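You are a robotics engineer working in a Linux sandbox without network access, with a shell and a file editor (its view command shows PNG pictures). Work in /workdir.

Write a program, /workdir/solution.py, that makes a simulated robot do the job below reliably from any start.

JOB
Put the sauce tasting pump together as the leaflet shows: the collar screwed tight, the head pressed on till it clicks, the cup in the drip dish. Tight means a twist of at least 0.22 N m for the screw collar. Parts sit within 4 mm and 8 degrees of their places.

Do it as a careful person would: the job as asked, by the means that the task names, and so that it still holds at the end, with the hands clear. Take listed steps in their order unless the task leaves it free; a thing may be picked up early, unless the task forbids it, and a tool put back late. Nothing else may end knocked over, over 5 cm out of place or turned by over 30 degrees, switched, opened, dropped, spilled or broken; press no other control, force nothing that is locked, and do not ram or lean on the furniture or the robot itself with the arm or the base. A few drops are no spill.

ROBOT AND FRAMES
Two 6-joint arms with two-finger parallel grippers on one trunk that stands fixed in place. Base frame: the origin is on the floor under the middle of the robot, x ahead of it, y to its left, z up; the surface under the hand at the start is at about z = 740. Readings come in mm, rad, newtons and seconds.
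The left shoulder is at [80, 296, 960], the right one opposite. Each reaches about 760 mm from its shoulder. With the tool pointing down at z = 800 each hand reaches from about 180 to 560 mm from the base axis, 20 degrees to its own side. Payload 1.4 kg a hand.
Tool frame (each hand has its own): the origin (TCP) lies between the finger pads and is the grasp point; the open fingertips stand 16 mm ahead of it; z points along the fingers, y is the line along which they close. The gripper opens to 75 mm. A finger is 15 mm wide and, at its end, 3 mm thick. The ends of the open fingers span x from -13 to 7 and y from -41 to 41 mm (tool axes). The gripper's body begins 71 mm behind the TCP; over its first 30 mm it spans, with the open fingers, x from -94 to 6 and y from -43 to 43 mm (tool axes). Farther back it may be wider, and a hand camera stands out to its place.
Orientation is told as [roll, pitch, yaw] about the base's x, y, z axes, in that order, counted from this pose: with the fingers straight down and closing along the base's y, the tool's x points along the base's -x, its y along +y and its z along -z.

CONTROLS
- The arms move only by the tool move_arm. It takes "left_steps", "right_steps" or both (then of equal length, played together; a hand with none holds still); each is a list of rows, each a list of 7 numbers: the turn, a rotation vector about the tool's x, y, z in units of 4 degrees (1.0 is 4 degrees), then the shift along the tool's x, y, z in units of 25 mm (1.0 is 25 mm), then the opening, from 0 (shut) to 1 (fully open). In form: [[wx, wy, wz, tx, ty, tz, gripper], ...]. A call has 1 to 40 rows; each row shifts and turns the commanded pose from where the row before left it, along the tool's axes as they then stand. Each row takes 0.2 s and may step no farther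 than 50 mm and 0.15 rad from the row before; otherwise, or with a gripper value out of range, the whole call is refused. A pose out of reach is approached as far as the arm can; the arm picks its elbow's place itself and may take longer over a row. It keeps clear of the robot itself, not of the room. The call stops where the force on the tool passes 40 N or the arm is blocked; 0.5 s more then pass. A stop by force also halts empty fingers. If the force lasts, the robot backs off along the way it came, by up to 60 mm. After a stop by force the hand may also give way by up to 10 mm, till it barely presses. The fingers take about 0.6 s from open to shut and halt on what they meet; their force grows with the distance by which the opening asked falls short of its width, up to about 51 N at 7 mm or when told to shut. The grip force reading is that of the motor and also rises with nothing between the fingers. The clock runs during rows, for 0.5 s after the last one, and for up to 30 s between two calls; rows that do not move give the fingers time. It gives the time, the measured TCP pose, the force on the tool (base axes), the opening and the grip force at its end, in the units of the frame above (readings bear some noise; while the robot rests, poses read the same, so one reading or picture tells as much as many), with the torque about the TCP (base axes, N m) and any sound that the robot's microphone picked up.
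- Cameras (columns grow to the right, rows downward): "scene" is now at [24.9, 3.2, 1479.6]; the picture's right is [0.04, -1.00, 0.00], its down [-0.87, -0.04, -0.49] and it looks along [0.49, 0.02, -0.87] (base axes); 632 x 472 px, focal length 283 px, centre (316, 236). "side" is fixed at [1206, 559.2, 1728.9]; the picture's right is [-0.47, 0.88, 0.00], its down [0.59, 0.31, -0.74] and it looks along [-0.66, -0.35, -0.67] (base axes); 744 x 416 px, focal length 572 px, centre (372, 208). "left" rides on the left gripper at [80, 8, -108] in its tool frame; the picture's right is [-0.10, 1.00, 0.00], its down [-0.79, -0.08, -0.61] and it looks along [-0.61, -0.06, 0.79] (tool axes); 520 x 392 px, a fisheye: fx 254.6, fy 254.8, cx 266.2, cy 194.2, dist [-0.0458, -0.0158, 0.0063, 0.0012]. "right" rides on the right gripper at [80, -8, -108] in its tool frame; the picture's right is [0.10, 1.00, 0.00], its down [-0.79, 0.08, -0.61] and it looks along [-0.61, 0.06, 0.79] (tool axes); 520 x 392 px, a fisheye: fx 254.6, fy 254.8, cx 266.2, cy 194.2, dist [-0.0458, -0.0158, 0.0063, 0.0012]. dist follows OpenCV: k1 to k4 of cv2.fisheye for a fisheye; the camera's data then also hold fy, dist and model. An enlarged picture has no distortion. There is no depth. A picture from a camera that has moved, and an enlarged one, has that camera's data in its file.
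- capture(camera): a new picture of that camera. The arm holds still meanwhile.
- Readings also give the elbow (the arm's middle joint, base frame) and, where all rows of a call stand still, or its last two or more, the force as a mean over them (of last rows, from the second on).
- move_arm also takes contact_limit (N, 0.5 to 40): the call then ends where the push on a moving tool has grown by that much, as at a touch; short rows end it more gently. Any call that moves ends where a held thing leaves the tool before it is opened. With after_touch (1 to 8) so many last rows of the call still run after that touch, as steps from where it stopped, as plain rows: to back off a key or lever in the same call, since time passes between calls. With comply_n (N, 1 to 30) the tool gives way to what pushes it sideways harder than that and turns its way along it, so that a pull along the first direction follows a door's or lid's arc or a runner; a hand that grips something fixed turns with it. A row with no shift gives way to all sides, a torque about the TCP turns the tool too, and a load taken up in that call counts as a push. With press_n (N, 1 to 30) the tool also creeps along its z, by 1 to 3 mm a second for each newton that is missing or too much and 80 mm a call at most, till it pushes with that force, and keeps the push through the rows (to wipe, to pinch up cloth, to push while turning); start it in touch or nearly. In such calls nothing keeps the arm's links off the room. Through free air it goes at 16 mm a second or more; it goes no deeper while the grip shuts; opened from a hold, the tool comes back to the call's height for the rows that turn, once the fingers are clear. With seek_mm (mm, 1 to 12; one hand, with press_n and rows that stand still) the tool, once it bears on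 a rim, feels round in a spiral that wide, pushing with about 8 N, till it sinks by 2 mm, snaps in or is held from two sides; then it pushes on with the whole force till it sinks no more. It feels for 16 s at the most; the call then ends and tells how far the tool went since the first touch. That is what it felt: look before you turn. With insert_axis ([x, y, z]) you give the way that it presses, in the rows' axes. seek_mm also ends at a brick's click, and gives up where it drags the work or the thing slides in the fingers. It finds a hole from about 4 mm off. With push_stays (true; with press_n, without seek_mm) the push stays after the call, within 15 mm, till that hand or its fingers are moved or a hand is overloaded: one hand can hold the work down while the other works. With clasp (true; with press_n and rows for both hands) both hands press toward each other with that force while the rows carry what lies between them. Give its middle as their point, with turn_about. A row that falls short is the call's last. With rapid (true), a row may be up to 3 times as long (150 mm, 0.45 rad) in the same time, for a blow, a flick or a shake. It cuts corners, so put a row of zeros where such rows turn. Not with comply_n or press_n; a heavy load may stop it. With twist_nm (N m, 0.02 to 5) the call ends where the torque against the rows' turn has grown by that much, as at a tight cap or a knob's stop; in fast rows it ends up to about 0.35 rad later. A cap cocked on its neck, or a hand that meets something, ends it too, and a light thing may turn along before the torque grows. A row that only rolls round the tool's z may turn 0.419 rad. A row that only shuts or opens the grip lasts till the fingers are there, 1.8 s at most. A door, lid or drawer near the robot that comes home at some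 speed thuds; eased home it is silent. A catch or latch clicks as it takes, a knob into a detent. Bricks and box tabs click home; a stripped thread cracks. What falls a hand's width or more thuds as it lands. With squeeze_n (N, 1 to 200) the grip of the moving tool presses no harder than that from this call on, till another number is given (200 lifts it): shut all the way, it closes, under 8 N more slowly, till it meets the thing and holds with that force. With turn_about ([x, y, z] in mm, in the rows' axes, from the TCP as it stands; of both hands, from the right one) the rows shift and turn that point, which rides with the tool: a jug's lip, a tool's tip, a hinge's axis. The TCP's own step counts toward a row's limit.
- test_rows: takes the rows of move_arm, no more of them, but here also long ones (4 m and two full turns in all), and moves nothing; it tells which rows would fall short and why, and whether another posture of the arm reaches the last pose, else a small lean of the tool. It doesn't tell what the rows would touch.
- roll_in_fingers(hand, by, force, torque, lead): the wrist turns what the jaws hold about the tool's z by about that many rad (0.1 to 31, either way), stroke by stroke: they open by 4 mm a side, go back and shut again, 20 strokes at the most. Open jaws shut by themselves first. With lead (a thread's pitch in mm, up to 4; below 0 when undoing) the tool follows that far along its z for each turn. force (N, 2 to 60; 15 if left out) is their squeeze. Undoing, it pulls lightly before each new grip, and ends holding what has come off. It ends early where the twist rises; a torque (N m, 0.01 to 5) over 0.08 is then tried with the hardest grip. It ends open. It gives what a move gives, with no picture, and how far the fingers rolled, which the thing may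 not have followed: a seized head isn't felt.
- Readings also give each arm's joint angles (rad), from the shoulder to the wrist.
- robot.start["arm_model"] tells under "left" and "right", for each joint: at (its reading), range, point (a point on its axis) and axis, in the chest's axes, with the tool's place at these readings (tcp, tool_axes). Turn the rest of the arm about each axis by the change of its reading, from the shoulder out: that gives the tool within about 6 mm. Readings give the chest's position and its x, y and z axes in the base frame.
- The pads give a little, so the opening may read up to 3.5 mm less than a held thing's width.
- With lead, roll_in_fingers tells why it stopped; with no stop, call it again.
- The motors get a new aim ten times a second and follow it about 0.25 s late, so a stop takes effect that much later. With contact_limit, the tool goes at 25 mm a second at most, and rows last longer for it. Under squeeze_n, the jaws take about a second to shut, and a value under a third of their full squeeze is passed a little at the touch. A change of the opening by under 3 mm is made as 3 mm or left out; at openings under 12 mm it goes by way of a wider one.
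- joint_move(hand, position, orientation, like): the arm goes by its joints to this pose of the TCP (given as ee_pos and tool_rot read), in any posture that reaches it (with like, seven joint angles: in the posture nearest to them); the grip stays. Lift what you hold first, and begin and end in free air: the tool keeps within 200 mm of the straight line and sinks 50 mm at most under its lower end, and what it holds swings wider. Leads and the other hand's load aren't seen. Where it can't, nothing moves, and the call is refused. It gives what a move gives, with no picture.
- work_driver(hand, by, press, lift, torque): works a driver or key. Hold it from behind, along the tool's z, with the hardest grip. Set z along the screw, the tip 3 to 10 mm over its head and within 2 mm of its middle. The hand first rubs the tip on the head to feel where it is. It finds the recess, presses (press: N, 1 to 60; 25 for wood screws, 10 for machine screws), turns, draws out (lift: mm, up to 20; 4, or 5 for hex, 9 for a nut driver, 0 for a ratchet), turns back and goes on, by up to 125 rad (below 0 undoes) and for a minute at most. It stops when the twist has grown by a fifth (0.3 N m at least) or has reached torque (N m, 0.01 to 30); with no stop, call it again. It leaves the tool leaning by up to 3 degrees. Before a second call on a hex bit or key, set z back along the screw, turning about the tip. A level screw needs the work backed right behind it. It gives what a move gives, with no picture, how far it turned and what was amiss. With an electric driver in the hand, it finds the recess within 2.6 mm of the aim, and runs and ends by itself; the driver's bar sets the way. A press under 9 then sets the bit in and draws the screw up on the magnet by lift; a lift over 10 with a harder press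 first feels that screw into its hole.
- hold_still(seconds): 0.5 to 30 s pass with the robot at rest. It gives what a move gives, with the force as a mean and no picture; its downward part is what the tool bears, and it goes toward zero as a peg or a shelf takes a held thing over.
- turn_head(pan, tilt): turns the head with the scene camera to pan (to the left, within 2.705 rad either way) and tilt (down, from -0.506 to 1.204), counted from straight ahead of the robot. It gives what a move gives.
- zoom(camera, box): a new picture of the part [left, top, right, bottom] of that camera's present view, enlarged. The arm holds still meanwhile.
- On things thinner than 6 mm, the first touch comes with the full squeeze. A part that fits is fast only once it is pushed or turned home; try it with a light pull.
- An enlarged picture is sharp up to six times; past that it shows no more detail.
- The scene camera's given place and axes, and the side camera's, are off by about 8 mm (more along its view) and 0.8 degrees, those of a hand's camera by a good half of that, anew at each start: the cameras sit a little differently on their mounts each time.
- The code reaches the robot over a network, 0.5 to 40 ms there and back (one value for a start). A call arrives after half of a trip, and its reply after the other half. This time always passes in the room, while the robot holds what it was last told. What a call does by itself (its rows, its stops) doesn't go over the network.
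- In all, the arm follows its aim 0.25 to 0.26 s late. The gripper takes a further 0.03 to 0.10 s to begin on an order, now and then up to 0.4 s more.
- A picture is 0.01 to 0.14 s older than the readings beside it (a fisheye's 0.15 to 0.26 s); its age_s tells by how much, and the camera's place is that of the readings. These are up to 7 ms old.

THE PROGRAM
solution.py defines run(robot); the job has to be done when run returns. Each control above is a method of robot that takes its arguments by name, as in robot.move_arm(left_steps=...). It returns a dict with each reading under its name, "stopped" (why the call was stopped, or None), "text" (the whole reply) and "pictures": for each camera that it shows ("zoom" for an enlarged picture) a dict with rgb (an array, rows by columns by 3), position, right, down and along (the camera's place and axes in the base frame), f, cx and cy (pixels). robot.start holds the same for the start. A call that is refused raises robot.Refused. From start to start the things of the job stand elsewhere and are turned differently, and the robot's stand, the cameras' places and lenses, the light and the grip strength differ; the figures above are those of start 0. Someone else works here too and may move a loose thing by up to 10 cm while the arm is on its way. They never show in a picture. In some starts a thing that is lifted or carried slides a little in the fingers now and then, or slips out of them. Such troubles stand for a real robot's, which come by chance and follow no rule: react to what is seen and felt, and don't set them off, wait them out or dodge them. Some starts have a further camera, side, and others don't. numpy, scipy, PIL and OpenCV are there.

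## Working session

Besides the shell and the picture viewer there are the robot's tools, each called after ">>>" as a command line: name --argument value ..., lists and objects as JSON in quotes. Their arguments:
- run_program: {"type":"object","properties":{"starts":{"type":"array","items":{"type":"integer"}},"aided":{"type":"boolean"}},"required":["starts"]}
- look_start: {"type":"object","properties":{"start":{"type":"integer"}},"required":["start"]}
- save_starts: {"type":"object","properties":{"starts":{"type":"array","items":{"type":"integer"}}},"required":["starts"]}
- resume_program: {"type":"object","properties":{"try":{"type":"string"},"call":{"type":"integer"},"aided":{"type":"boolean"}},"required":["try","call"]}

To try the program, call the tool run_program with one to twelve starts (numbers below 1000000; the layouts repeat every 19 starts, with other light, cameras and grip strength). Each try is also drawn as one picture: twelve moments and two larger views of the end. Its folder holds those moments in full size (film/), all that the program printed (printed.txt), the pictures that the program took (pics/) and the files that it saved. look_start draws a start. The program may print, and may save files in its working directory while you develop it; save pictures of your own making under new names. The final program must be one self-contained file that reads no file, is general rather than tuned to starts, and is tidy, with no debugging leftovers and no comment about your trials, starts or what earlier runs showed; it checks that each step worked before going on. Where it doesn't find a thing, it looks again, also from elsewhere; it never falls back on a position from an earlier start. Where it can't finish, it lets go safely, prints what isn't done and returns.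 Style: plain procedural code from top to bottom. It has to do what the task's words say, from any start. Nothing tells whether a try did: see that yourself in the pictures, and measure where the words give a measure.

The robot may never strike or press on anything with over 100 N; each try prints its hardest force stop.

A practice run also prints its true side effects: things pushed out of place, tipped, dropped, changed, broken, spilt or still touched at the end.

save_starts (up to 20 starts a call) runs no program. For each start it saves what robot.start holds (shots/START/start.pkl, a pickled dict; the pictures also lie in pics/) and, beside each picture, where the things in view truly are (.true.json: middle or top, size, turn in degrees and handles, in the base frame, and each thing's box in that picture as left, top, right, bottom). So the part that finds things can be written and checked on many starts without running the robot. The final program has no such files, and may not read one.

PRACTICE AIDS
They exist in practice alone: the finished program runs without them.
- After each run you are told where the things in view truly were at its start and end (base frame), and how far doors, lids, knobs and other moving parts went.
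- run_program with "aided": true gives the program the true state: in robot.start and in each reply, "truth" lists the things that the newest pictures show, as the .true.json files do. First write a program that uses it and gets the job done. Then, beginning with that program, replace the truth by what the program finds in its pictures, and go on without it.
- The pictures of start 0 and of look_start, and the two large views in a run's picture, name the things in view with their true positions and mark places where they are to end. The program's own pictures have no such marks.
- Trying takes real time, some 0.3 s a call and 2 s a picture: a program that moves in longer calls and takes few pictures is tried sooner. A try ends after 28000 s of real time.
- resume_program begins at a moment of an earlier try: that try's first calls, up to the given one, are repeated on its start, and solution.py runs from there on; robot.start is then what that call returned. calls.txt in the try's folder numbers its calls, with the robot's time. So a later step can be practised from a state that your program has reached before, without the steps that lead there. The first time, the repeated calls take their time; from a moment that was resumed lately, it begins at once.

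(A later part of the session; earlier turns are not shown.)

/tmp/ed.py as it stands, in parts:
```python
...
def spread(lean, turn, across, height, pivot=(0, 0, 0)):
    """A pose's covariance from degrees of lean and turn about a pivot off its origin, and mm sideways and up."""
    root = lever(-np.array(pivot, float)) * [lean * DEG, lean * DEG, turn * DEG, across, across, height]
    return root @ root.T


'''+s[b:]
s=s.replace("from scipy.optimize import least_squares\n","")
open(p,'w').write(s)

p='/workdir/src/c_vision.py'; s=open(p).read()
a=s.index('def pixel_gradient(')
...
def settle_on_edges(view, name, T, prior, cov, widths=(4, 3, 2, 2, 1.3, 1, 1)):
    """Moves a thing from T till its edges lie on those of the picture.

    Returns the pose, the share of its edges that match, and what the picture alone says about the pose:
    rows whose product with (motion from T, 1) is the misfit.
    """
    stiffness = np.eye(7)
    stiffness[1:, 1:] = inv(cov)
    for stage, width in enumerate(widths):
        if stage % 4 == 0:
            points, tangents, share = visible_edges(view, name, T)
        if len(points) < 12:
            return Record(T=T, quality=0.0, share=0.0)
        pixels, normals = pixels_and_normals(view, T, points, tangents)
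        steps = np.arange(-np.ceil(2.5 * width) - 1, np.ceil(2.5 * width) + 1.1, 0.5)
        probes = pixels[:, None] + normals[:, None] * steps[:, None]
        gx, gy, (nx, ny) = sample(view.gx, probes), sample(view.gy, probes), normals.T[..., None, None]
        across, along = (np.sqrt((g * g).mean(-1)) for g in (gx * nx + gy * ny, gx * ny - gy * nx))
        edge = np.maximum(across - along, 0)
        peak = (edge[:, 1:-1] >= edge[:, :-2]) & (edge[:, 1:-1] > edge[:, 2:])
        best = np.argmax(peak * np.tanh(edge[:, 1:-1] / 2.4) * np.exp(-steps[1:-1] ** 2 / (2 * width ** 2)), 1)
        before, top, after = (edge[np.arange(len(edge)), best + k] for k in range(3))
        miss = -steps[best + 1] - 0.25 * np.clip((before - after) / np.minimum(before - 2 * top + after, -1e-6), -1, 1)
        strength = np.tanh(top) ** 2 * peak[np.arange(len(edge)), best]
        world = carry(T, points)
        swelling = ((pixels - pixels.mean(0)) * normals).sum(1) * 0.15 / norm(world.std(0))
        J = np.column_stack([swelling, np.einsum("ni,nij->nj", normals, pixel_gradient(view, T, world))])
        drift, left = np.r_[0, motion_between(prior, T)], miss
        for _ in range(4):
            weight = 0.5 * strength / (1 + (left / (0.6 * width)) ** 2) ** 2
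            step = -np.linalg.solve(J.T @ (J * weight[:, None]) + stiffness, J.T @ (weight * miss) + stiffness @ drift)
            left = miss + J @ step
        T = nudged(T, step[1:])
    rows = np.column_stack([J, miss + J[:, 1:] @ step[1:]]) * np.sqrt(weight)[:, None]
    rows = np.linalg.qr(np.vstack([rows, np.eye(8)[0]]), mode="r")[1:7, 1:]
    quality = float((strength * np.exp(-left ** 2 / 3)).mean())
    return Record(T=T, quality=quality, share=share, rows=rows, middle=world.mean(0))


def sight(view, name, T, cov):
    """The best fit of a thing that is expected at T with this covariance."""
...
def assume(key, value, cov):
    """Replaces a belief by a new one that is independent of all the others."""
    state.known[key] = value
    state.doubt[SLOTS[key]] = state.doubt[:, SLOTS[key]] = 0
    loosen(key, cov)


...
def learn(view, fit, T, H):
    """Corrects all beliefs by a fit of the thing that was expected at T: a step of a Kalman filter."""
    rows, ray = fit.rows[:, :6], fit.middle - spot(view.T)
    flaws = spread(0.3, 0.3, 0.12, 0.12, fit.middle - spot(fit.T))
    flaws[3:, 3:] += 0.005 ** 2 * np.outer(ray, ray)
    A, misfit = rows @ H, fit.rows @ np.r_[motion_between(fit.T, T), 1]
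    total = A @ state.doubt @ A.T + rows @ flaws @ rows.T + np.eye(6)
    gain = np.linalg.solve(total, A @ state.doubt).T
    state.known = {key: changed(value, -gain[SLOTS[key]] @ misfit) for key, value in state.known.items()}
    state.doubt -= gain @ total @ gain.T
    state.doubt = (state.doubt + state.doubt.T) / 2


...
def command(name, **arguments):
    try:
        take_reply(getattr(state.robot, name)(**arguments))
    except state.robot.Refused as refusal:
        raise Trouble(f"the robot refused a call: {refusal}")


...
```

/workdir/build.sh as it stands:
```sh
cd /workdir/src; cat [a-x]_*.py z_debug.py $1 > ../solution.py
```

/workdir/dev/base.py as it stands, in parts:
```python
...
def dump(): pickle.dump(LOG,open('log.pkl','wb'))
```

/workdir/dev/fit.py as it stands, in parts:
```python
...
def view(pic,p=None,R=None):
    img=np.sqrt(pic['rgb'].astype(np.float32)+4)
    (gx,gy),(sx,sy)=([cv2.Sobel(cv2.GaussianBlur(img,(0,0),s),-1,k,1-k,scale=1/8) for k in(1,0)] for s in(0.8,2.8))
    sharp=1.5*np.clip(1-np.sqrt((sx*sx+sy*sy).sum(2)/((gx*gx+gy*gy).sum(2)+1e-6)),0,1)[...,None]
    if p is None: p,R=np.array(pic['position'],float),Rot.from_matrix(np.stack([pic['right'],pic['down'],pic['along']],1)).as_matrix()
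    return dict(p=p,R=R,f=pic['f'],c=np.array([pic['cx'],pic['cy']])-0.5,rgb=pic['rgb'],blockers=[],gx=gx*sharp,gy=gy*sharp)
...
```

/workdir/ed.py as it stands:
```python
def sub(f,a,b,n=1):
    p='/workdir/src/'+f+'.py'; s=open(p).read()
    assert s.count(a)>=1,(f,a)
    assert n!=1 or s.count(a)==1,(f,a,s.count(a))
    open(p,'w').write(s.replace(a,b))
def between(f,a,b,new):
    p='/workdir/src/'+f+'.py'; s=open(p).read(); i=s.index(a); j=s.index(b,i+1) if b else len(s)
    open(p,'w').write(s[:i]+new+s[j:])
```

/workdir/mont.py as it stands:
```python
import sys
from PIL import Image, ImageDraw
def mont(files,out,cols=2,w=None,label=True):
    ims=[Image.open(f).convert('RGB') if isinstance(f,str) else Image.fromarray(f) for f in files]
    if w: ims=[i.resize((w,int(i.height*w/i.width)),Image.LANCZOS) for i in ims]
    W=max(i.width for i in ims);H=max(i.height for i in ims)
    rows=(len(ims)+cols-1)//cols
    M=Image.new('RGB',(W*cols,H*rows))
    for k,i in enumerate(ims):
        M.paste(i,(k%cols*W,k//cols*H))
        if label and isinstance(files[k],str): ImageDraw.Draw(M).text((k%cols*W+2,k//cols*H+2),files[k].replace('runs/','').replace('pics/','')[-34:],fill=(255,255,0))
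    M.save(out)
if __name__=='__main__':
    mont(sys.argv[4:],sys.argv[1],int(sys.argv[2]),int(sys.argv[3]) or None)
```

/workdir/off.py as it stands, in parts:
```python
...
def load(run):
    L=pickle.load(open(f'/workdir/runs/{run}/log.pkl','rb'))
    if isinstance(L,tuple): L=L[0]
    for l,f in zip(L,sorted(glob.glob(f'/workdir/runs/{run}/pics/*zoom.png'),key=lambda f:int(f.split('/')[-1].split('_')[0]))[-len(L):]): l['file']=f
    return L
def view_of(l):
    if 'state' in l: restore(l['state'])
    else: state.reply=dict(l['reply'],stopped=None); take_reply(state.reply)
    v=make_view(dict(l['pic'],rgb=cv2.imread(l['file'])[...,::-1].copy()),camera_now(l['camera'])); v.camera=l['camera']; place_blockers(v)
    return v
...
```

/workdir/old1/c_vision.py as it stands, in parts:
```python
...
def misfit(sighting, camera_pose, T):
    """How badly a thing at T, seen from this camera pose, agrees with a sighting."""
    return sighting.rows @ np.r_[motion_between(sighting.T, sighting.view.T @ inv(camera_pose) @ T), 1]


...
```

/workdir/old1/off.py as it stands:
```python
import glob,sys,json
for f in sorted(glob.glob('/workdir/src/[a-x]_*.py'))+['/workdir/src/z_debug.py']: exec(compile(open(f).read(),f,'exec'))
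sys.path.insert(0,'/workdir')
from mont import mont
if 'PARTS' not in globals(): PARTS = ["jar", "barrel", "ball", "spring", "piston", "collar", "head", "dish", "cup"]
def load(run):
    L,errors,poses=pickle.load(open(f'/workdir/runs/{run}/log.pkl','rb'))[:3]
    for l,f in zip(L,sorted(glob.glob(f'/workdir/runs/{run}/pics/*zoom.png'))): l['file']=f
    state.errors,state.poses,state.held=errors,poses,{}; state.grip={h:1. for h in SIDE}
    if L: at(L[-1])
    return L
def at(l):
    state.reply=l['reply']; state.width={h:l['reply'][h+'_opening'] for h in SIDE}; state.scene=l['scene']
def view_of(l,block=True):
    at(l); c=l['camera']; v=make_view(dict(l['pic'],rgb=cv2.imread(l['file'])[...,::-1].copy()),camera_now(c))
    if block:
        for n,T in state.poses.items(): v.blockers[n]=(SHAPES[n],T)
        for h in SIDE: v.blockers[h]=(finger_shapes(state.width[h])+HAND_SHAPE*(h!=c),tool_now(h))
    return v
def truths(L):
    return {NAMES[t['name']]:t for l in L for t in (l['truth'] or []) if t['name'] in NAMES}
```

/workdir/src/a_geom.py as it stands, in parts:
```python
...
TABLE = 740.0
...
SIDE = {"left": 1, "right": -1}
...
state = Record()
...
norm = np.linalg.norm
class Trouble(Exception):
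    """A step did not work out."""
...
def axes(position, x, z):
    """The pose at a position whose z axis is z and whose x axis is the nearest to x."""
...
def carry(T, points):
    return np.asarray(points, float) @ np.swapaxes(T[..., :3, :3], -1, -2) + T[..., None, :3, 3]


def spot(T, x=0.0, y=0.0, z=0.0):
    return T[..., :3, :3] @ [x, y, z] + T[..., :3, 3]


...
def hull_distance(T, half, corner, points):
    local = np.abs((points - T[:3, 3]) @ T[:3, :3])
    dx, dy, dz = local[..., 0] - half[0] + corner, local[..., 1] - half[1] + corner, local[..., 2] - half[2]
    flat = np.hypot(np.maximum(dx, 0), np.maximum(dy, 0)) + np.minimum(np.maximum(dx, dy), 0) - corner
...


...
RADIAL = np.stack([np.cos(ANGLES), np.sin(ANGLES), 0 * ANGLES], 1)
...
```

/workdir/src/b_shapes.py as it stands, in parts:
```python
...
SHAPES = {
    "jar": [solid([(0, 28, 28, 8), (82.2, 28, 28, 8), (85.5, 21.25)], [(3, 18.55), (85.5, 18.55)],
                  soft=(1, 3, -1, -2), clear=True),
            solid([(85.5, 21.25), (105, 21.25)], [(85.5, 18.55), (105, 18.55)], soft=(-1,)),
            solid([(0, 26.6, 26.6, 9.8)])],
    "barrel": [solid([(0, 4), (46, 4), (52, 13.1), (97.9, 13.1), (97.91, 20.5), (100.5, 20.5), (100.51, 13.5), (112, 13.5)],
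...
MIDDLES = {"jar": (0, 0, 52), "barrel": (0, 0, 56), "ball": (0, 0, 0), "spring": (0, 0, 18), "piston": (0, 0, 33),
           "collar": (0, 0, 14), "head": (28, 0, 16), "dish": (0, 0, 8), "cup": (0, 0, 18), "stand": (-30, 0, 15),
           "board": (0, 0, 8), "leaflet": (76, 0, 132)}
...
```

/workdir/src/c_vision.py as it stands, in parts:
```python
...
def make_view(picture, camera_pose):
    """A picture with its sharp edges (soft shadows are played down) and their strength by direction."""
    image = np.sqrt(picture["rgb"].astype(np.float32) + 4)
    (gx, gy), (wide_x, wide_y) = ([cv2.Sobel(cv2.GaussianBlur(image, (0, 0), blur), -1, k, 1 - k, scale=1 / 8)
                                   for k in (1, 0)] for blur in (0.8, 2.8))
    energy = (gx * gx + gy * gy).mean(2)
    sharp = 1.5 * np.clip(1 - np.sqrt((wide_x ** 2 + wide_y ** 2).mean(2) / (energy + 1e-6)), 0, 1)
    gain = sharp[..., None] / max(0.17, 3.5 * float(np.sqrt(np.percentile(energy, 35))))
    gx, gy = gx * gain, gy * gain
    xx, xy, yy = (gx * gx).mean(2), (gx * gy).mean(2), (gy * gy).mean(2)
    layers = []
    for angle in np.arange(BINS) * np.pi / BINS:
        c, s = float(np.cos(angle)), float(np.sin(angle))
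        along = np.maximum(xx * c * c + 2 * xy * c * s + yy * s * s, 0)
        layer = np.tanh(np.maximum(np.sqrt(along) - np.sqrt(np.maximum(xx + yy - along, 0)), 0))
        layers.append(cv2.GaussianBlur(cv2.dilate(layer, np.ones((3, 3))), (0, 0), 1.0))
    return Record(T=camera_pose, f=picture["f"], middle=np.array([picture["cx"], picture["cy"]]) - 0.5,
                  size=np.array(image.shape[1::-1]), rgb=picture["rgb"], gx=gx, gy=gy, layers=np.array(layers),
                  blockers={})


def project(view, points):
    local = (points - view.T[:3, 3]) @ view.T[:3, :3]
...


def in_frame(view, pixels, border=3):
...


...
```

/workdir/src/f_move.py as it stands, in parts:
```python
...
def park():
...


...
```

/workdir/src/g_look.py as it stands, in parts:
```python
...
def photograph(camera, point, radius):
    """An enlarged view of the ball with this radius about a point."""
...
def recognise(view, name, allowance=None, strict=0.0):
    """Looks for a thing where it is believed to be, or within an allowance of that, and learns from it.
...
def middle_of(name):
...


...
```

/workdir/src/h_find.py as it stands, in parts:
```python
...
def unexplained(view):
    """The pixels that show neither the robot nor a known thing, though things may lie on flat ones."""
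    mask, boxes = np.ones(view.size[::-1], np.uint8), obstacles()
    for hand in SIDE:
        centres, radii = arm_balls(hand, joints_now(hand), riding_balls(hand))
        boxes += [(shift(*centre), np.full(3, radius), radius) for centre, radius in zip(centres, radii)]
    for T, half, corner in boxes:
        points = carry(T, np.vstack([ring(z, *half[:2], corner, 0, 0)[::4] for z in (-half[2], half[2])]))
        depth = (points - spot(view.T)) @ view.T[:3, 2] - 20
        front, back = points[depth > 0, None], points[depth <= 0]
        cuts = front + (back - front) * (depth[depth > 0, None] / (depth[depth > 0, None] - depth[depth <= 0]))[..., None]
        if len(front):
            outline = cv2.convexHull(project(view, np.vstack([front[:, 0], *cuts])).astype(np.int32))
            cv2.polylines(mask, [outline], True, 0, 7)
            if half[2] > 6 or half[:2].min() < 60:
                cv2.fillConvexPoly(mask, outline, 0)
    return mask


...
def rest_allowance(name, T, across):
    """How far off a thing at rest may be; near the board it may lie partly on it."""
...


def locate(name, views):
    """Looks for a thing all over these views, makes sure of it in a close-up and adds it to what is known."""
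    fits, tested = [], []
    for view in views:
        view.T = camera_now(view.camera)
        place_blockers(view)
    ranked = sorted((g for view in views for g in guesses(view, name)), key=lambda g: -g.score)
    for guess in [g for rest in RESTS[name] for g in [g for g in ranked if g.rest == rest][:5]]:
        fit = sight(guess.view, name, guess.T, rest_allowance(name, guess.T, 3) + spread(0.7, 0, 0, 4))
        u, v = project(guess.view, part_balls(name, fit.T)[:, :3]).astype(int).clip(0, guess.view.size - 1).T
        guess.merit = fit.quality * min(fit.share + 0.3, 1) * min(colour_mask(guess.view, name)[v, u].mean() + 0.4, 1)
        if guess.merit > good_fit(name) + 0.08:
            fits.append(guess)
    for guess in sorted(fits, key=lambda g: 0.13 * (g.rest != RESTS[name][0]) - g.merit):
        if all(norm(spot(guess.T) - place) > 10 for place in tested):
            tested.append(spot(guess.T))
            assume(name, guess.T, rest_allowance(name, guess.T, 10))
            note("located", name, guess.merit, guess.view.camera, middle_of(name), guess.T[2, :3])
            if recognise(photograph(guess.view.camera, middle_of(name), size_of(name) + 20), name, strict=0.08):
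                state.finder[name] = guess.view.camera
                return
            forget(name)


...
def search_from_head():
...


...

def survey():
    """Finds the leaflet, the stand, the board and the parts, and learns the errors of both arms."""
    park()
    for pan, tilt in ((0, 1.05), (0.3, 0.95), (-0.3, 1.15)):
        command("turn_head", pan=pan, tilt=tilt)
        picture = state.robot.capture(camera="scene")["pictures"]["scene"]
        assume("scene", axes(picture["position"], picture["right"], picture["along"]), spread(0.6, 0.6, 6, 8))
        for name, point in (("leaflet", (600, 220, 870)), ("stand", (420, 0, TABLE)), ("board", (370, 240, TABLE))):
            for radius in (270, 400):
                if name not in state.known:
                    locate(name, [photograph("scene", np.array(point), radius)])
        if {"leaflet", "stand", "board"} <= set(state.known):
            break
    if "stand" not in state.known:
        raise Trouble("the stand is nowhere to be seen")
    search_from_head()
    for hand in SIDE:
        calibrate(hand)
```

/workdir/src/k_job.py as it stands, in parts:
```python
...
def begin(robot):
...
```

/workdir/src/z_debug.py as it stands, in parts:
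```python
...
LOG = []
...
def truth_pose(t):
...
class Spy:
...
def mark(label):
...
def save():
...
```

View /workdir/m.png

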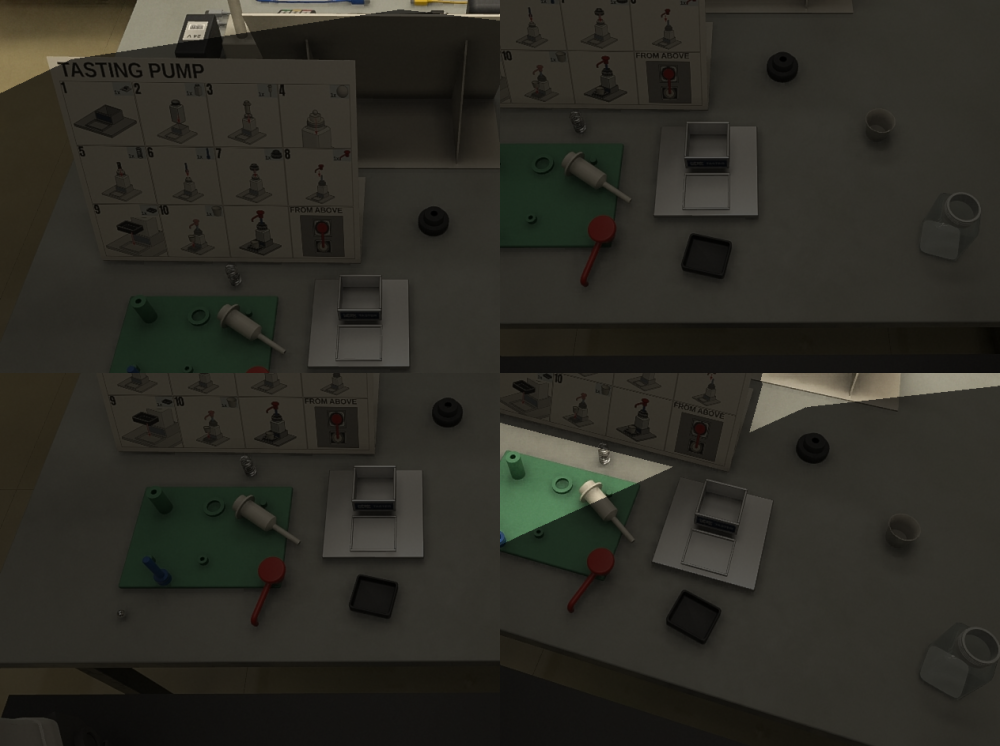

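```bash
cd /workdir; for r in 027_start0 027_start4; do awk '/^== 12/{f=1} f' runs/$r/out.txt | grep -vE "^  File|\^\^| s (stand|board|leaflet)" | cut -c1-130 | head -70; echo; done
```

```text
== 12 the cup in the dish at call 1354 t 1398
    plan right True 0.19 44 25.85
      #239 r cup q0.03 sh1.00 s10 d[ 0.2  0.6 -0.3][-13.9   2.6   0.2]
    TROUBLE the cup is not where it was
    located cup 0.82 right [ 604.59 -166.82  758.7 ] [0.98 0.   0.19]
      #251 r cup q0.67 sh1.00 s1 d[ 1.5 -0.5  1.4][-9.9  3.6 -0.3]
    plan right True 0.39 44 29.33
      #252 r cup q0.00 sh1.00 s1 d[-0.1  0.1 -0.1][-4.6 -0.6 -0.6]
    TROUBLE the cup is not where it was
    located cup 0.65 right [ 548.88 -130.47  758.7 ] [0.98 0.   0.19]
      #264 r cup q0.68 sh1.00 s5 d[ 6.  -1.8  5.3][ 3.  -0.4  0.2]
    plan right True 0.97 44 27.65
      #265 r cup q0.01 sh1.00 s0 d[-0.   0.   0.1][-0.1 -1.1 -0. ]
    TROUBLE the cup is not where it was
    located cup 0.69 right [ 541.76 -195.11  758.7 ] [0.98 0.   0.19]
      #277 r cup q0.70 sh1.00 s1 d[-0.4  0.4  4.9][ 0.4 -1.4  0. ]
    plan right True 1.09 44 27.24
      #278 r cup q0.16 sh1.00 s17 d[ 0.1 -0.4  0.6][-3.5 17.1  2.4]
    TROUBLE the cup is not where it was
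    located cup 0.74 right [ 590.61 -167.69  758.7 ] [0.98 0.   0.19]
      #290 r cup q0.68 sh1.00 s1 d[ 3. -1.  2.][ 3.2 -0.1  0.2]
    plan right True 1.44 44 22.6
      #291 r cup q0.00 sh1.00 s0 d[ 0.  -0.   0.1][ 0.1  2.7 -0. ]
    TROUBLE the cup is not where it was
    located cup 0.69 right [ 574.98 -132.25  758.7 ] [0.98 0.   0.19]
      #303 r cup q0.68 sh1.00 s6 d[ 6.  -1.8  2.6][-13.1   4.1  -0.2]
    plan right True 1.8 44 33.9
      #304 r cup q0.01 sh1.00 s0 d[ 0. -0. -0.][-0.7  0.7  0.1]
    TROUBLE the cup is not where it was
    located cup 0.75 right [ 555.26 -171.    758.7 ] [0.98 0.   0.19]
      #316 r cup q0.67 sh1.00 s2 d[ 3.  -1.8 -2.3][ 2.8 -1.   0.2]
    plan right True 2.49 44 31.18
      #317 r cup q0.16 sh1.00 s10 d[-0.3  0.4 -1.3][-12.4  -5.5  -2.6]
    TROUBLE the cup is not where it was
    located cup 0.69 left [252.16 412.89 758.7 ] [0.98 0.   0.19]
      #330 l cup q0.42 sh1.00 s0 d[-0.  -0.1  1.6][ 3.5 -5.1 -0.1]
    located cup 0.65 left [392.64  26.88 768.2 ] [0.98 0.   0.19]
      #331 l cup q0.00 sh0.00 s0 d[0. 0. 0.][0. 0. 0.]
    located cup 0.55 right [ 534.33 -200.56  758.  ] [0. 0. 1.]
      #335 r cup q0.41 sh1.00 s1 d[-0.5 -0.2 -2.2][-7.1 -2.3  0.8]
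    located cup 0.58 left [487.9  150.97 758.7 ] [0.98 0.   0.19]
      #337 l cup q0.61 sh0.82 s1 d[ 2.4  0.  -1. ][ 7.6  1.2 -0.3]
    plan left False 0.19 44 33.63
      #338 l cup q0.10 sh0.97 s3 d[-0.  -0.2  0.3][8.  1.2 3.1]
    TROUBLE the cup is not where it was
Traceback (most recent call last):
<run_path>.Trouble: the cup is not where it was

== 99 end at call 1573 t 1678

== 12 the cup in the dish at call 1425 t 1439
    plan right True 0.88 44 54.6
      #247 r cup q0.47 sh1.00 s1 d[-0.2  0.4  0.8][-2.6 -2.8  0.3]
      #248 r cup q0.48 sh1.00 s2 d[-0.3  0.3 -0.6][-1.2 -2.  -0.1]
      #249 r cup q0.69 sh1.00 s4 d[ 0.8 -0.5 -2.3][-0.2 -0.2  0.2]
    take: missing -0.13 lag [ 1.97 -0.05 -3.62]
      #250 r cup q0.59 sh1.00 s1 d[-0.  0. -1.][-0.3 -0.5 -0.8]
    width 36.0 force 9.0
    TROUBLE the fingers missed the cup
    plan right True 0.86 44 55.26
      #253 r cup q0.31 sh1.00 s6 d[0.3 0.9 0.8][ 0.2 10.2 -2.2]
    TROUBLE the cup is not where it was
    located cup 0.54 right [ 399.77 -466.59  758.  ] [0. 0. 1.]
      #265 r cup q0.59 sh1.00 s2 d[-0.5  0.1 -0.1][-1.7 -0.5  1.9]
    plan right False 0.04 44 25.14
      #266 r cup q0.48 sh1.00 s2 d[-0.4  0.2 -0.3][-0.7 -2.4  1.6]
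      #267 r cup q0.41 sh1.00 s0 d[-0.3  0.2 -0.3][0.  0.  0.5]
      #268 r cup q0.46 sh1.00 s2 d[-0.1 -0.1 -1.9][1.2 1.2 0. ]
    take: missing -1.01 lag [ 2.75 -0.63 -4.71]
      #269 r cup q0.54 sh1.00 s0 d[-0.1 -0.   0.1][ 0.1  0.3 -0.3]
    width 39.1 force 4.7
    grasp off [-0.13  0.05 -0.21 -0.8   0.32 -1.54]
      #270 r cup q0.41 sh0.82 s2 d[-0.6 -0.6 -0.6][ 1.8 -1.4 -0.8]
    goal cost 0.0
      #271 r cup q0.40 sh0.79 s0 d[-0.1  0.   0.5][ 0.  -0.5 -0.7]
      #272 r cup q0.45 sh1.00 s1 d[-1.1  0.1  0. ][-4.2 -1.   1.9]
      #274 s cup q0.69 sh1.00 s0 d[ 0.1  0.  -0. ][-1.1  0.5 -0.2]
    plan left True 0.89 44 56.73
      #275 l cup q0.57 sh1.00 s2 d[ 0.5 -0.   0.6][-2.7  4.3  1.1]
      #276 l cup q0.56 sh1.00 s1 d[ 0.3 -0.  -0.3][-1.1  0.3  0.6]
      #277 l cup q0.64 sh1.00 s0 d[ 0.1 -0.1 -0.1][ 0.1  0.6 -0.4]
    take: missing -2.15 lag [ 1.87 -1.49 -2.14]
      #278 l cup q0.62 sh1.00 s0 d[0.2 0.2 0.1][-0.4  0.  -0.6]
    width 39.1 force 3.9
    grasp off [-0.02  0.42 -0.01 -0.56 -0.23 -1.08]
      #279 l cup q0.61 sh0.81 s1 d[-1.5 -1.1  0.1][ 1.2 -2.8  1. ]
    goal cost 0.77
   !! 1587 move_arm stopped in row 7 (left hand): the held thing left the tool; the commanded pose is now the measured one []
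    TROUBLE the left arm was stopped: stopped in row 7 (left hand): the held thing left the tool; the commanded pose is now the me
    located cup 0.69 right [ 368.68 -252.41  758.  ] [0. 0. 1.]
      #291 r cup q0.55 sh1.00 s2 d[ 0.1 -0.8  0.1][-1.5  0.3  0.7]
    plan right True 1.03 44 44.15
      #292 r cup q0.58 sh1.00 s1 d[-0.1  0.3  0. ][ 0.1 -0.3  1. ]
      #293 r cup q0.52 sh1.00 s1 d[-0.3  0.2 -0. ][ 0.3 -0.7  0.5]
      #294 r cup q0.44 sh1.00 s1 d[-0.2  0.3  0. ][-0.1 -0.3 -0.2]
    take: missing -0.62 lag [ 0.37  0.49 -0.85]
      #295 r cup q0.42 sh1.00 s1 d[-0.2  0.3  0. ][-0.  -0.1 -0.3]
    width 38.8 force 4.0
    TROUBLE the fingers missed the cup
    plan left True 1.34 44 56.7
      #298 l cup q0.61 sh1.00 s2 d[-0.1 -0.2 -1.1][-4.2  3.   1.2]
      #299 l cup q0.61 sh1.00 s0 d[-0.1 -0.1  0.1][-0.5  0.5  0.7]
      #300 l cup q0.67 sh1.00 s0 d[-0.1 -0.1 -1.1][-0.3 -0.1 -0.2]
    take: missing -1.15 lag [ 0.33 -0.08 -0.08]
      #301 l cup q0.61 sh1.00 s0 d[-0.   0.2  0.1][-0.1 -0.1 -0.2]
    width 36.7 force 18.3
    TROUBLE the fingers missed the cup
    plan left True 1.45 44 57.6
      #304 l cup q0.57 sh1.00 s2 d[0.1 0.2 0.1][ 4.3 -2.2 -0. ]
      #305 l cup q0.54 sh1.00 s3 d[ 0.8  0.1 -0.1][ 2.1  0.5 -0.2]
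      #306 l cup q0.69 sh1.00 s1 d[-0.5 -0.1  0. ][-1.1 -0.3  0.6]
    take: missing -1.64 lag [-0.41 -1.   -1.67]
      #307 l cup q0.62 sh1.00 s0 d[0.2 0.1 0.2][ 0.1  0.7 -0.9]
    width 36.4 force 4.9
    TROUBLE the fingers missed the cup
    plan left True 1.98 44 56.51
      #310 l cup q0.61 sh1.00 s1 d[-0.5 -0.5 -0.2][ 0.5 -1.3 -0.1]
      #311 l cup q0.65 sh1.00 s0 d[-0.1 -0.1  0. ][-0.6 -1.1  0.2]
      #312 l cup q0.71 sh1.00 s0 d[-0.  0. -0.][ 0.1 -0.  -0.1]
    take: missing -2.99 lag [ 0.11  0.29 -0.71]
```

```bash
cd /workdir; cat > /tmp/e.py <<'E'
import sys; sys.path.insert(0,'/workdir')
from ed import *
sub('c_vision','''    world = carry(T, points)
    seen = in_frame(view, project(view, world))
''','''    distinct = np.unique(np.round(project(view, carry(T, points)) / (0.7 * spacing)) @ [1, 1j], return_index=True)[1]
    points, tangents = points[np.sort(distinct)], tangents[np.sort(distinct)]
    world = carry(T, points)
    seen = in_frame(view, project(view, world))
''')
sub('c_vision','''    quality = float((strength * np.exp(-left ** 2 / 3)).mean())
    return Record(T=T, quality=quality, share=share, rows=rows, middle=world.mean(0))
''','''    match, facing = strength * np.exp(-left ** 2 / 3), (normals @ RADIAL[:50:4, :2].T) ** 4
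    weakest = ((match @ facing + 2 * match.mean()) / (facing.sum(0) + 2)).min()
    return Record(T=T, quality=match.mean(), weakest=weakest, share=share, rows=rows, middle=world.mean(0))
''')
E
python /tmp/e.py; cat > /tmp/a.py <<'E'
exec(open('/workdir/off.py').read())
R=[]
for run in sys.argv[1:]:
    L=load(run)
    for k,l in enumerate(L):
        if not l.get('fits'): continue
        v=view_of(l)
        for n,T,F,q in l['fits']:
            if q<0.25: continue
            f=settle_on_edges(v,n,F,F,spread(.5,.5,.5,.5),(1.3,1,1))
            R.append((run,k,n,q,f.quality,getattr(f,'weakest',0),v.camera,abs(F[2,2])))
pickle.dump(R,open(f'/tmp/q_{sys.argv[1]}.pkl','wb'))
E
python /tmp/a.py 027_start0 026_start0 & python /tmp/a.py 027_start4 026_start2; wait; python - <<'E'
import pickle,numpy as np
R=pickle.load(open('/tmp/q_027_start0.pkl','rb'))+pickle.load(open('/tmp/q_027_start4.pkl','rb'))
fake=lambda r:r[0]=='027_start0' and r[2]=='cup' and r[1]!=335
for n in sorted({r[2] for r in R}):
    a=np.array([r[3:6] for r in R if r[2]==n and not fake(r)])
    print(n,len(a),'old',np.percentile(a[:,0],[0,5,50]).round(2),'new',np.percentile(a[:,1],[0,5,50]).round(2),'weak',np.percentile(a[:,2],[0,5,50]).round(2),'ratio',np.percentile(a[:,2]/a[:,1],[0,5,50]).round(2))
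print(np.array([r[3:6] for r in R if fake(r)]).round(2).tolist())
E
```

```text
ball 64 old [0.45 0.56 0.72] new [0.   0.   0.71] weak [0.  0.  0.6] ratio [nan nan nan]
barrel 227 old [0.31 0.56 0.73] new [0.   0.54 0.73] weak [0.   0.46 0.64] ratio [nan nan nan]
board 6 old [0.53 0.53 0.67] new [0.55 0.56 0.68] weak [0.42 0.42 0.65] ratio [0.74 0.75 0.93]
collar 72 old [0.57 0.58 0.67] new [0.   0.59 0.67] weak [0.   0.37 0.56] ratio [nan nan nan]
cup 64 old [0.31 0.41 0.62] new [0.   0.   0.56] weak [0.   0.   0.46] ratio [nan nan nan]
dish 62 old [0.47 0.56 0.65] new [0.   0.   0.63] weak [0.   0.   0.57] ratio [nan nan nan]
head 60 old [0.69 0.74 0.8 ] new [0.   0.   0.79] weak [0.  0.  0.7] ratio [nan nan nan]
jar 183 old [0.31 0.35 0.55] new [0.   0.33 0.55] weak [0.   0.24 0.46] ratio [nan nan nan]
leaflet 6 old [0.75 0.75 0.79] new [0.76 0.76 0.79] weak [0.74 0.75 0.77] ratio [0.97 0.97 0.98]
left 8 old [0.74 0.75 0.79] new [0.74 0.75 0.78] weak [0.68 0.69 0.72] ratio [0.91 0.91 0.92]
piston 81 old [0.45 0.64 0.85] new [0.   0.63 0.84] weak [0.   0.55 0.81] ratio [nan nan nan]
right 8 old [0.78 0.78 0.79] new [0.78 0.78 0.79] weak [0.71 0.71 0.75] ratio [0.91 0.91 0.93]
spring 60 old [0.37 0.4  0.58] new [0.   0.29 0.59] weak [0.   0.26 0.51] ratio [nan nan nan]
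stand 112 old [0.52 0.58 0.76] new [0.52 0.58 0.76] weak [0.39 0.42 0.7 ] ratio [0.63 0.72 0.94]
[[0.68, 0.48, 0.05], [0.67, 0.47, 0.03], [0.68, 0.46, 0.03], [0.7, 0.49, 0.16], [0.68, 0.46, 0.03], [0.68, 0.45, 0.03], [0.67, 0.43, 0.03], [0.42, 0.44, 0.05], [0.61, 0.28, 0.03]]<stdin>:6: RuntimeWarning: invalid value encountered in divide
```

```bash
cd /workdir; cat > /tmp/e.py <<'E'
import sys; sys.path.insert(0,'/workdir')
from ed import *
sub('c_vision','''    distinct = np.unique(np.round(project(view, carry(T, points)) / (0.7 * spacing)) @ [1, 1j], return_index=True)[1]
    points, tangents = points[np.sort(distinct)], tangents[np.sort(distinct)]
''','')
E
python /tmp/e.py; python /tmp/a.py 027_start0 026_start0 & python /tmp/a.py 027_start4 026_start2; wait; python - <<'E'
import pickle,numpy as np
R=pickle.load(open('/tmp/q_027_start0.pkl','rb'))+pickle.load(open('/tmp/q_027_start4.pkl','rb'))
fake=lambda r:r[0]=='027_start0' and r[2]=='cup' and r[1]!=335
print([(r[0],r[1],r[2]) for r in R if r[4]<0.1][:30])
R=[r for r in R if r[4]>0.1]
for n in sorted({r[2] for r in R}):
    a=np.array([r[3:6] for r in R if r[2]==n and not fake(r)])
    print(n,len(a),'old',np.percentile(a[:,0],[0,5,50]).round(2),'new',np.percentile(a[:,1],[0,5,50]).round(2),'weak',np.percentile(a[:,2],[0,5,50]).round(2),'ratio',np.percentile(a[:,2]/a[:,1],[0,5,50]).round(2))
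print(np.array([r[3:6] for r in R if fake(r)]).round(2).tolist())
E
```

```text
[('026_start0', 13, 'head'), ('026_start0', 13, 'piston'), ('026_start0', 13, 'dish'), ('026_start0', 13, 'collar'), ('026_start0', 13, 'jar'), ('026_start0', 13, 'cup'), ('026_start0', 13, 'ball'), ('026_start0', 30, 'spring'), ('026_start0', 32, 'cup'), ('026_start0', 50, 'spring'), ('026_start0', 51, 'head'), ('026_start0', 52, 'cup'), ('026_start0', 74, 'cup'), ('026_start0', 97, 'head'), ('026_start0', 98, 'cup'), ('026_start0', 113, 'head'), ('026_start0', 114, 'cup'), ('026_start0', 126, 'head'), ('026_start0', 127, 'cup'), ('026_start0', 130, 'head'), ('026_start0', 131, 'cup'), ('026_start0', 134, 'head'), ('026_start0', 135, 'cup'), ('026_start0', 138, 'head'), ('026_start0', 139, 'cup'), ('026_start0', 142, 'head'), ('026_start0', 143, 'cup'), ('027_start4', 87, 'barrel'), ('027_start4', 274, 'cup'), ('026_start2', 13, 'head')]
ball 62 old [0.45 0.57 0.73] new [0.45 0.56 0.72] weak [0.41 0.43 0.63] ratio [0.7  0.71 0.9 ]
barrel 226 old [0.31 0.56 0.73] new [0.31 0.55 0.73] weak [0.18 0.45 0.64] ratio [0.58 0.72 0.89]
board 6 old [0.53 0.53 0.67] new [0.53 0.53 0.67] weak [0.39 0.4  0.65] ratio [0.74 0.74 0.92]
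collar 70 old [0.57 0.58 0.66] new [0.56 0.58 0.65] weak [0.35 0.42 0.55] ratio [0.55 0.72 0.86]
cup 50 old [0.31 0.41 0.59] new [0.32 0.4  0.59] weak [0.21 0.28 0.5 ] ratio [0.43 0.61 0.9 ]
dish 50 old [0.47 0.56 0.63] new [0.47 0.56 0.63] weak [0.34 0.45 0.59] ratio [0.73 0.77 0.93]
head 50 old [0.69 0.74 0.81] new [0.69 0.74 0.81] weak [0.61 0.63 0.71] ratio [0.8  0.82 0.9 ]
jar 181 old [0.31 0.35 0.55] new [0.3  0.34 0.55] weak [0.19 0.24 0.47] ratio [0.37 0.57 0.87]
leaflet 6 old [0.75 0.75 0.79] new [0.75 0.75 0.79] weak [0.73 0.74 0.77] ratio [0.97 0.97 0.98]
left 8 old [0.74 0.75 0.79] new [0.74 0.75 0.79] weak [0.68 0.69 0.72] ratio [0.91 0.91 0.92]
piston 79 old [0.45 0.64 0.85] new [0.57 0.64 0.85] weak [0.36 0.57 0.82] ratio [0.48 0.78 0.96]
right 8 old [0.78 0.78 0.79] new [0.78 0.78 0.79] weak [0.71 0.71 0.75] ratio [0.91 0.91 0.93]
spring 57 old [0.37 0.4  0.58] new [0.36 0.4  0.58] weak [0.31 0.34 0.52] ratio [0.74 0.82 0.91]
stand 112 old [0.52 0.58 0.76] new [0.52 0.58 0.76] weak [0.39 0.43 0.7 ] ratio [0.64 0.72 0.94]
[[0.68, 0.68, 0.07], [0.67, 0.67, 0.04], [0.68, 0.68, 0.03], [0.7, 0.7, 0.16], [0.68, 0.68, 0.04], [0.68, 0.68, 0.04], [0.67, 0.67, 0.03], [0.42, 0.68, 0.07], [0.61, 0.61, 0.04]]
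```

```bash
cd /workdir; cat > /tmp/e.py <<'E'
import sys; sys.path.insert(0,'/workdir')
from ed import *
sub('c_vision','''quality=match.mean(), weakest=weakest, share''','''quality=min(match.mean(), 2.2 * weakest), share''')
sub('c_vision','''    Returns the pose, the share of its edges that match, and what the picture alone says about the pose:
    rows whose product with (motion from T, 1) is the misfit.
''','''    Returns the pose, the share of its edges that match (less if they all run one way), and what the picture
    alone says about the pose: rows whose product with (motion from T, 1) is the misfit.
''')
sub('h_find','''        if len(front):
''','''        if len(front) and hull_distance(T, half, corner, spot(view.T)) > 10:
''')
sub('a_geom','''    return root @ root.T

''','''    return root @ root.T


def along(offset):
    """The covariance of a pose that is in doubt by this offset, either way."""
    return np.outer(np.r_[0, 0, 0, offset], np.r_[0, 0, 0, offset])

''')
sub('d_arm','''    rows, ray = fit.rows[:, :6], fit.middle - spot(view.T)
    flaws = spread(0.3, 0.3, 0.12, 0.12, fit.middle - spot(fit.T))
    flaws[3:, 3:] += 0.005 ** 2 * np.outer(ray, ray)
''','''    rows = fit.rows[:, :6]
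    flaws = spread(0.3, 0.3, 0.12, 0.12, fit.middle - spot(fit.T)) + along(0.005 * (fit.middle - spot(view.T)))
''')
sub('c_vision','''        along = np.maximum(xx * c * c + 2 * xy * c * s + yy * s * s, 0)
        layer = np.tanh(np.maximum(np.sqrt(along) - np.sqrt(np.maximum(xx + yy - along, 0)), 0))
''','''        across = np.maximum(xx * c * c + 2 * xy * c * s + yy * s * s, 0)
        layer = np.tanh(np.maximum(np.sqrt(across) - np.sqrt(np.maximum(xx + yy - across, 0)), 0))
''')
sub('c_vision','''        across, along = (np.sqrt((g * g).mean(-1)) for g in (gx * nx + gy * ny, gx * ny - gy * nx))
        edge = np.maximum(across - along, 0)
''','''        across, askew = (np.sqrt((g * g).mean(-1)) for g in (gx * nx + gy * ny, gx * ny - gy * nx))
        edge = np.maximum(across - askew, 0)
''')
sub('h_find','''        fit = sight(guess.view, name, guess.T, rest_allowance(name, guess.T, 3) + spread(0.7, 0, 0, 4))
''','''        range_doubt = along((0.006 if "stand" in state.known else 0.025) * (spot(guess.T) - spot(guess.view.T)))
        fit = sight(guess.view, name, guess.T, rest_allowance(name, guess.T, 3) + spread(0.7, 0, 0, 2) + range_doubt)
''')
between('h_find','def survey():',None,'''def turn_head(pan, tilt):
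    command("turn_head", pan=pan, tilt=tilt)
    picture = state.robot.capture(camera="scene")["pictures"]["scene"]
    T = axes(picture["position"], picture["right"], picture["along"])
    assume("scene", T, spread(0.6, 0.6, 5, 5) + along(18 * T[:3, 2]))
    if "stand" in state.known:
        recognise(photograph("scene", middle_of("stand"), 160), "stand")


def survey():
    """Finds the stand, the leaflet, the board and the parts, and learns the errors of both arms."""
    park()
    for pan, tilt in ((0, 1.05), (0.3, 0.95), (-0.3, 1.15)):
        turn_head(pan, tilt)
        for name, point in (("stand", (420, 0, TABLE)), ("leaflet", (600, 220, 870)), ("board", (370, 240, TABLE))):
            for radius in (270, 400):
                if name not in state.known:
                    locate(name, [photograph("scene", np.array(point), radius)])
        if {"stand", "leaflet", "board"} <= set(state.known):
            break
    if "stand" not in state.known:
        raise Trouble("the stand is nowhere to be seen")
    if pan:
        turn_head(0, 1.05)
    search_from_head()
    for hand in SIDE:
        calibrate(hand)


''')
E
python /tmp/e.py; cat > src/y_survey.py <<'E'
def run(robot):
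    robot=Spy(robot); t0=time.time(); begin(robot)
    global calibrate
    calibrate=lambda hand:None
    try: survey()
    except Exception: print(traceback.format_exc()[-300:])
    T={n:spot(truth_pose(t),*MIDDLES[n]) for n,t in robot.truth.items()}
    d=middle_of("stand")-T["stand"] if "stand" in T and "stand" in state.known else 0
    print("missing",[n for n in SHAPES if n not in state.known],"notruth",[n for n in SHAPES if n not in T],"pics",len(LOG),"cpu",round(time.process_time()))
    print("bad",{n:np.round(middle_of(n)-T[n]-d).tolist() for n in T if n in state.known and norm(middle_of(n)-T[n]-d)>(25 if n=="leaflet" else 9)})
    mark("99 end"); save()
E
sh build.sh y_survey.py
```

```text
(no output)
```

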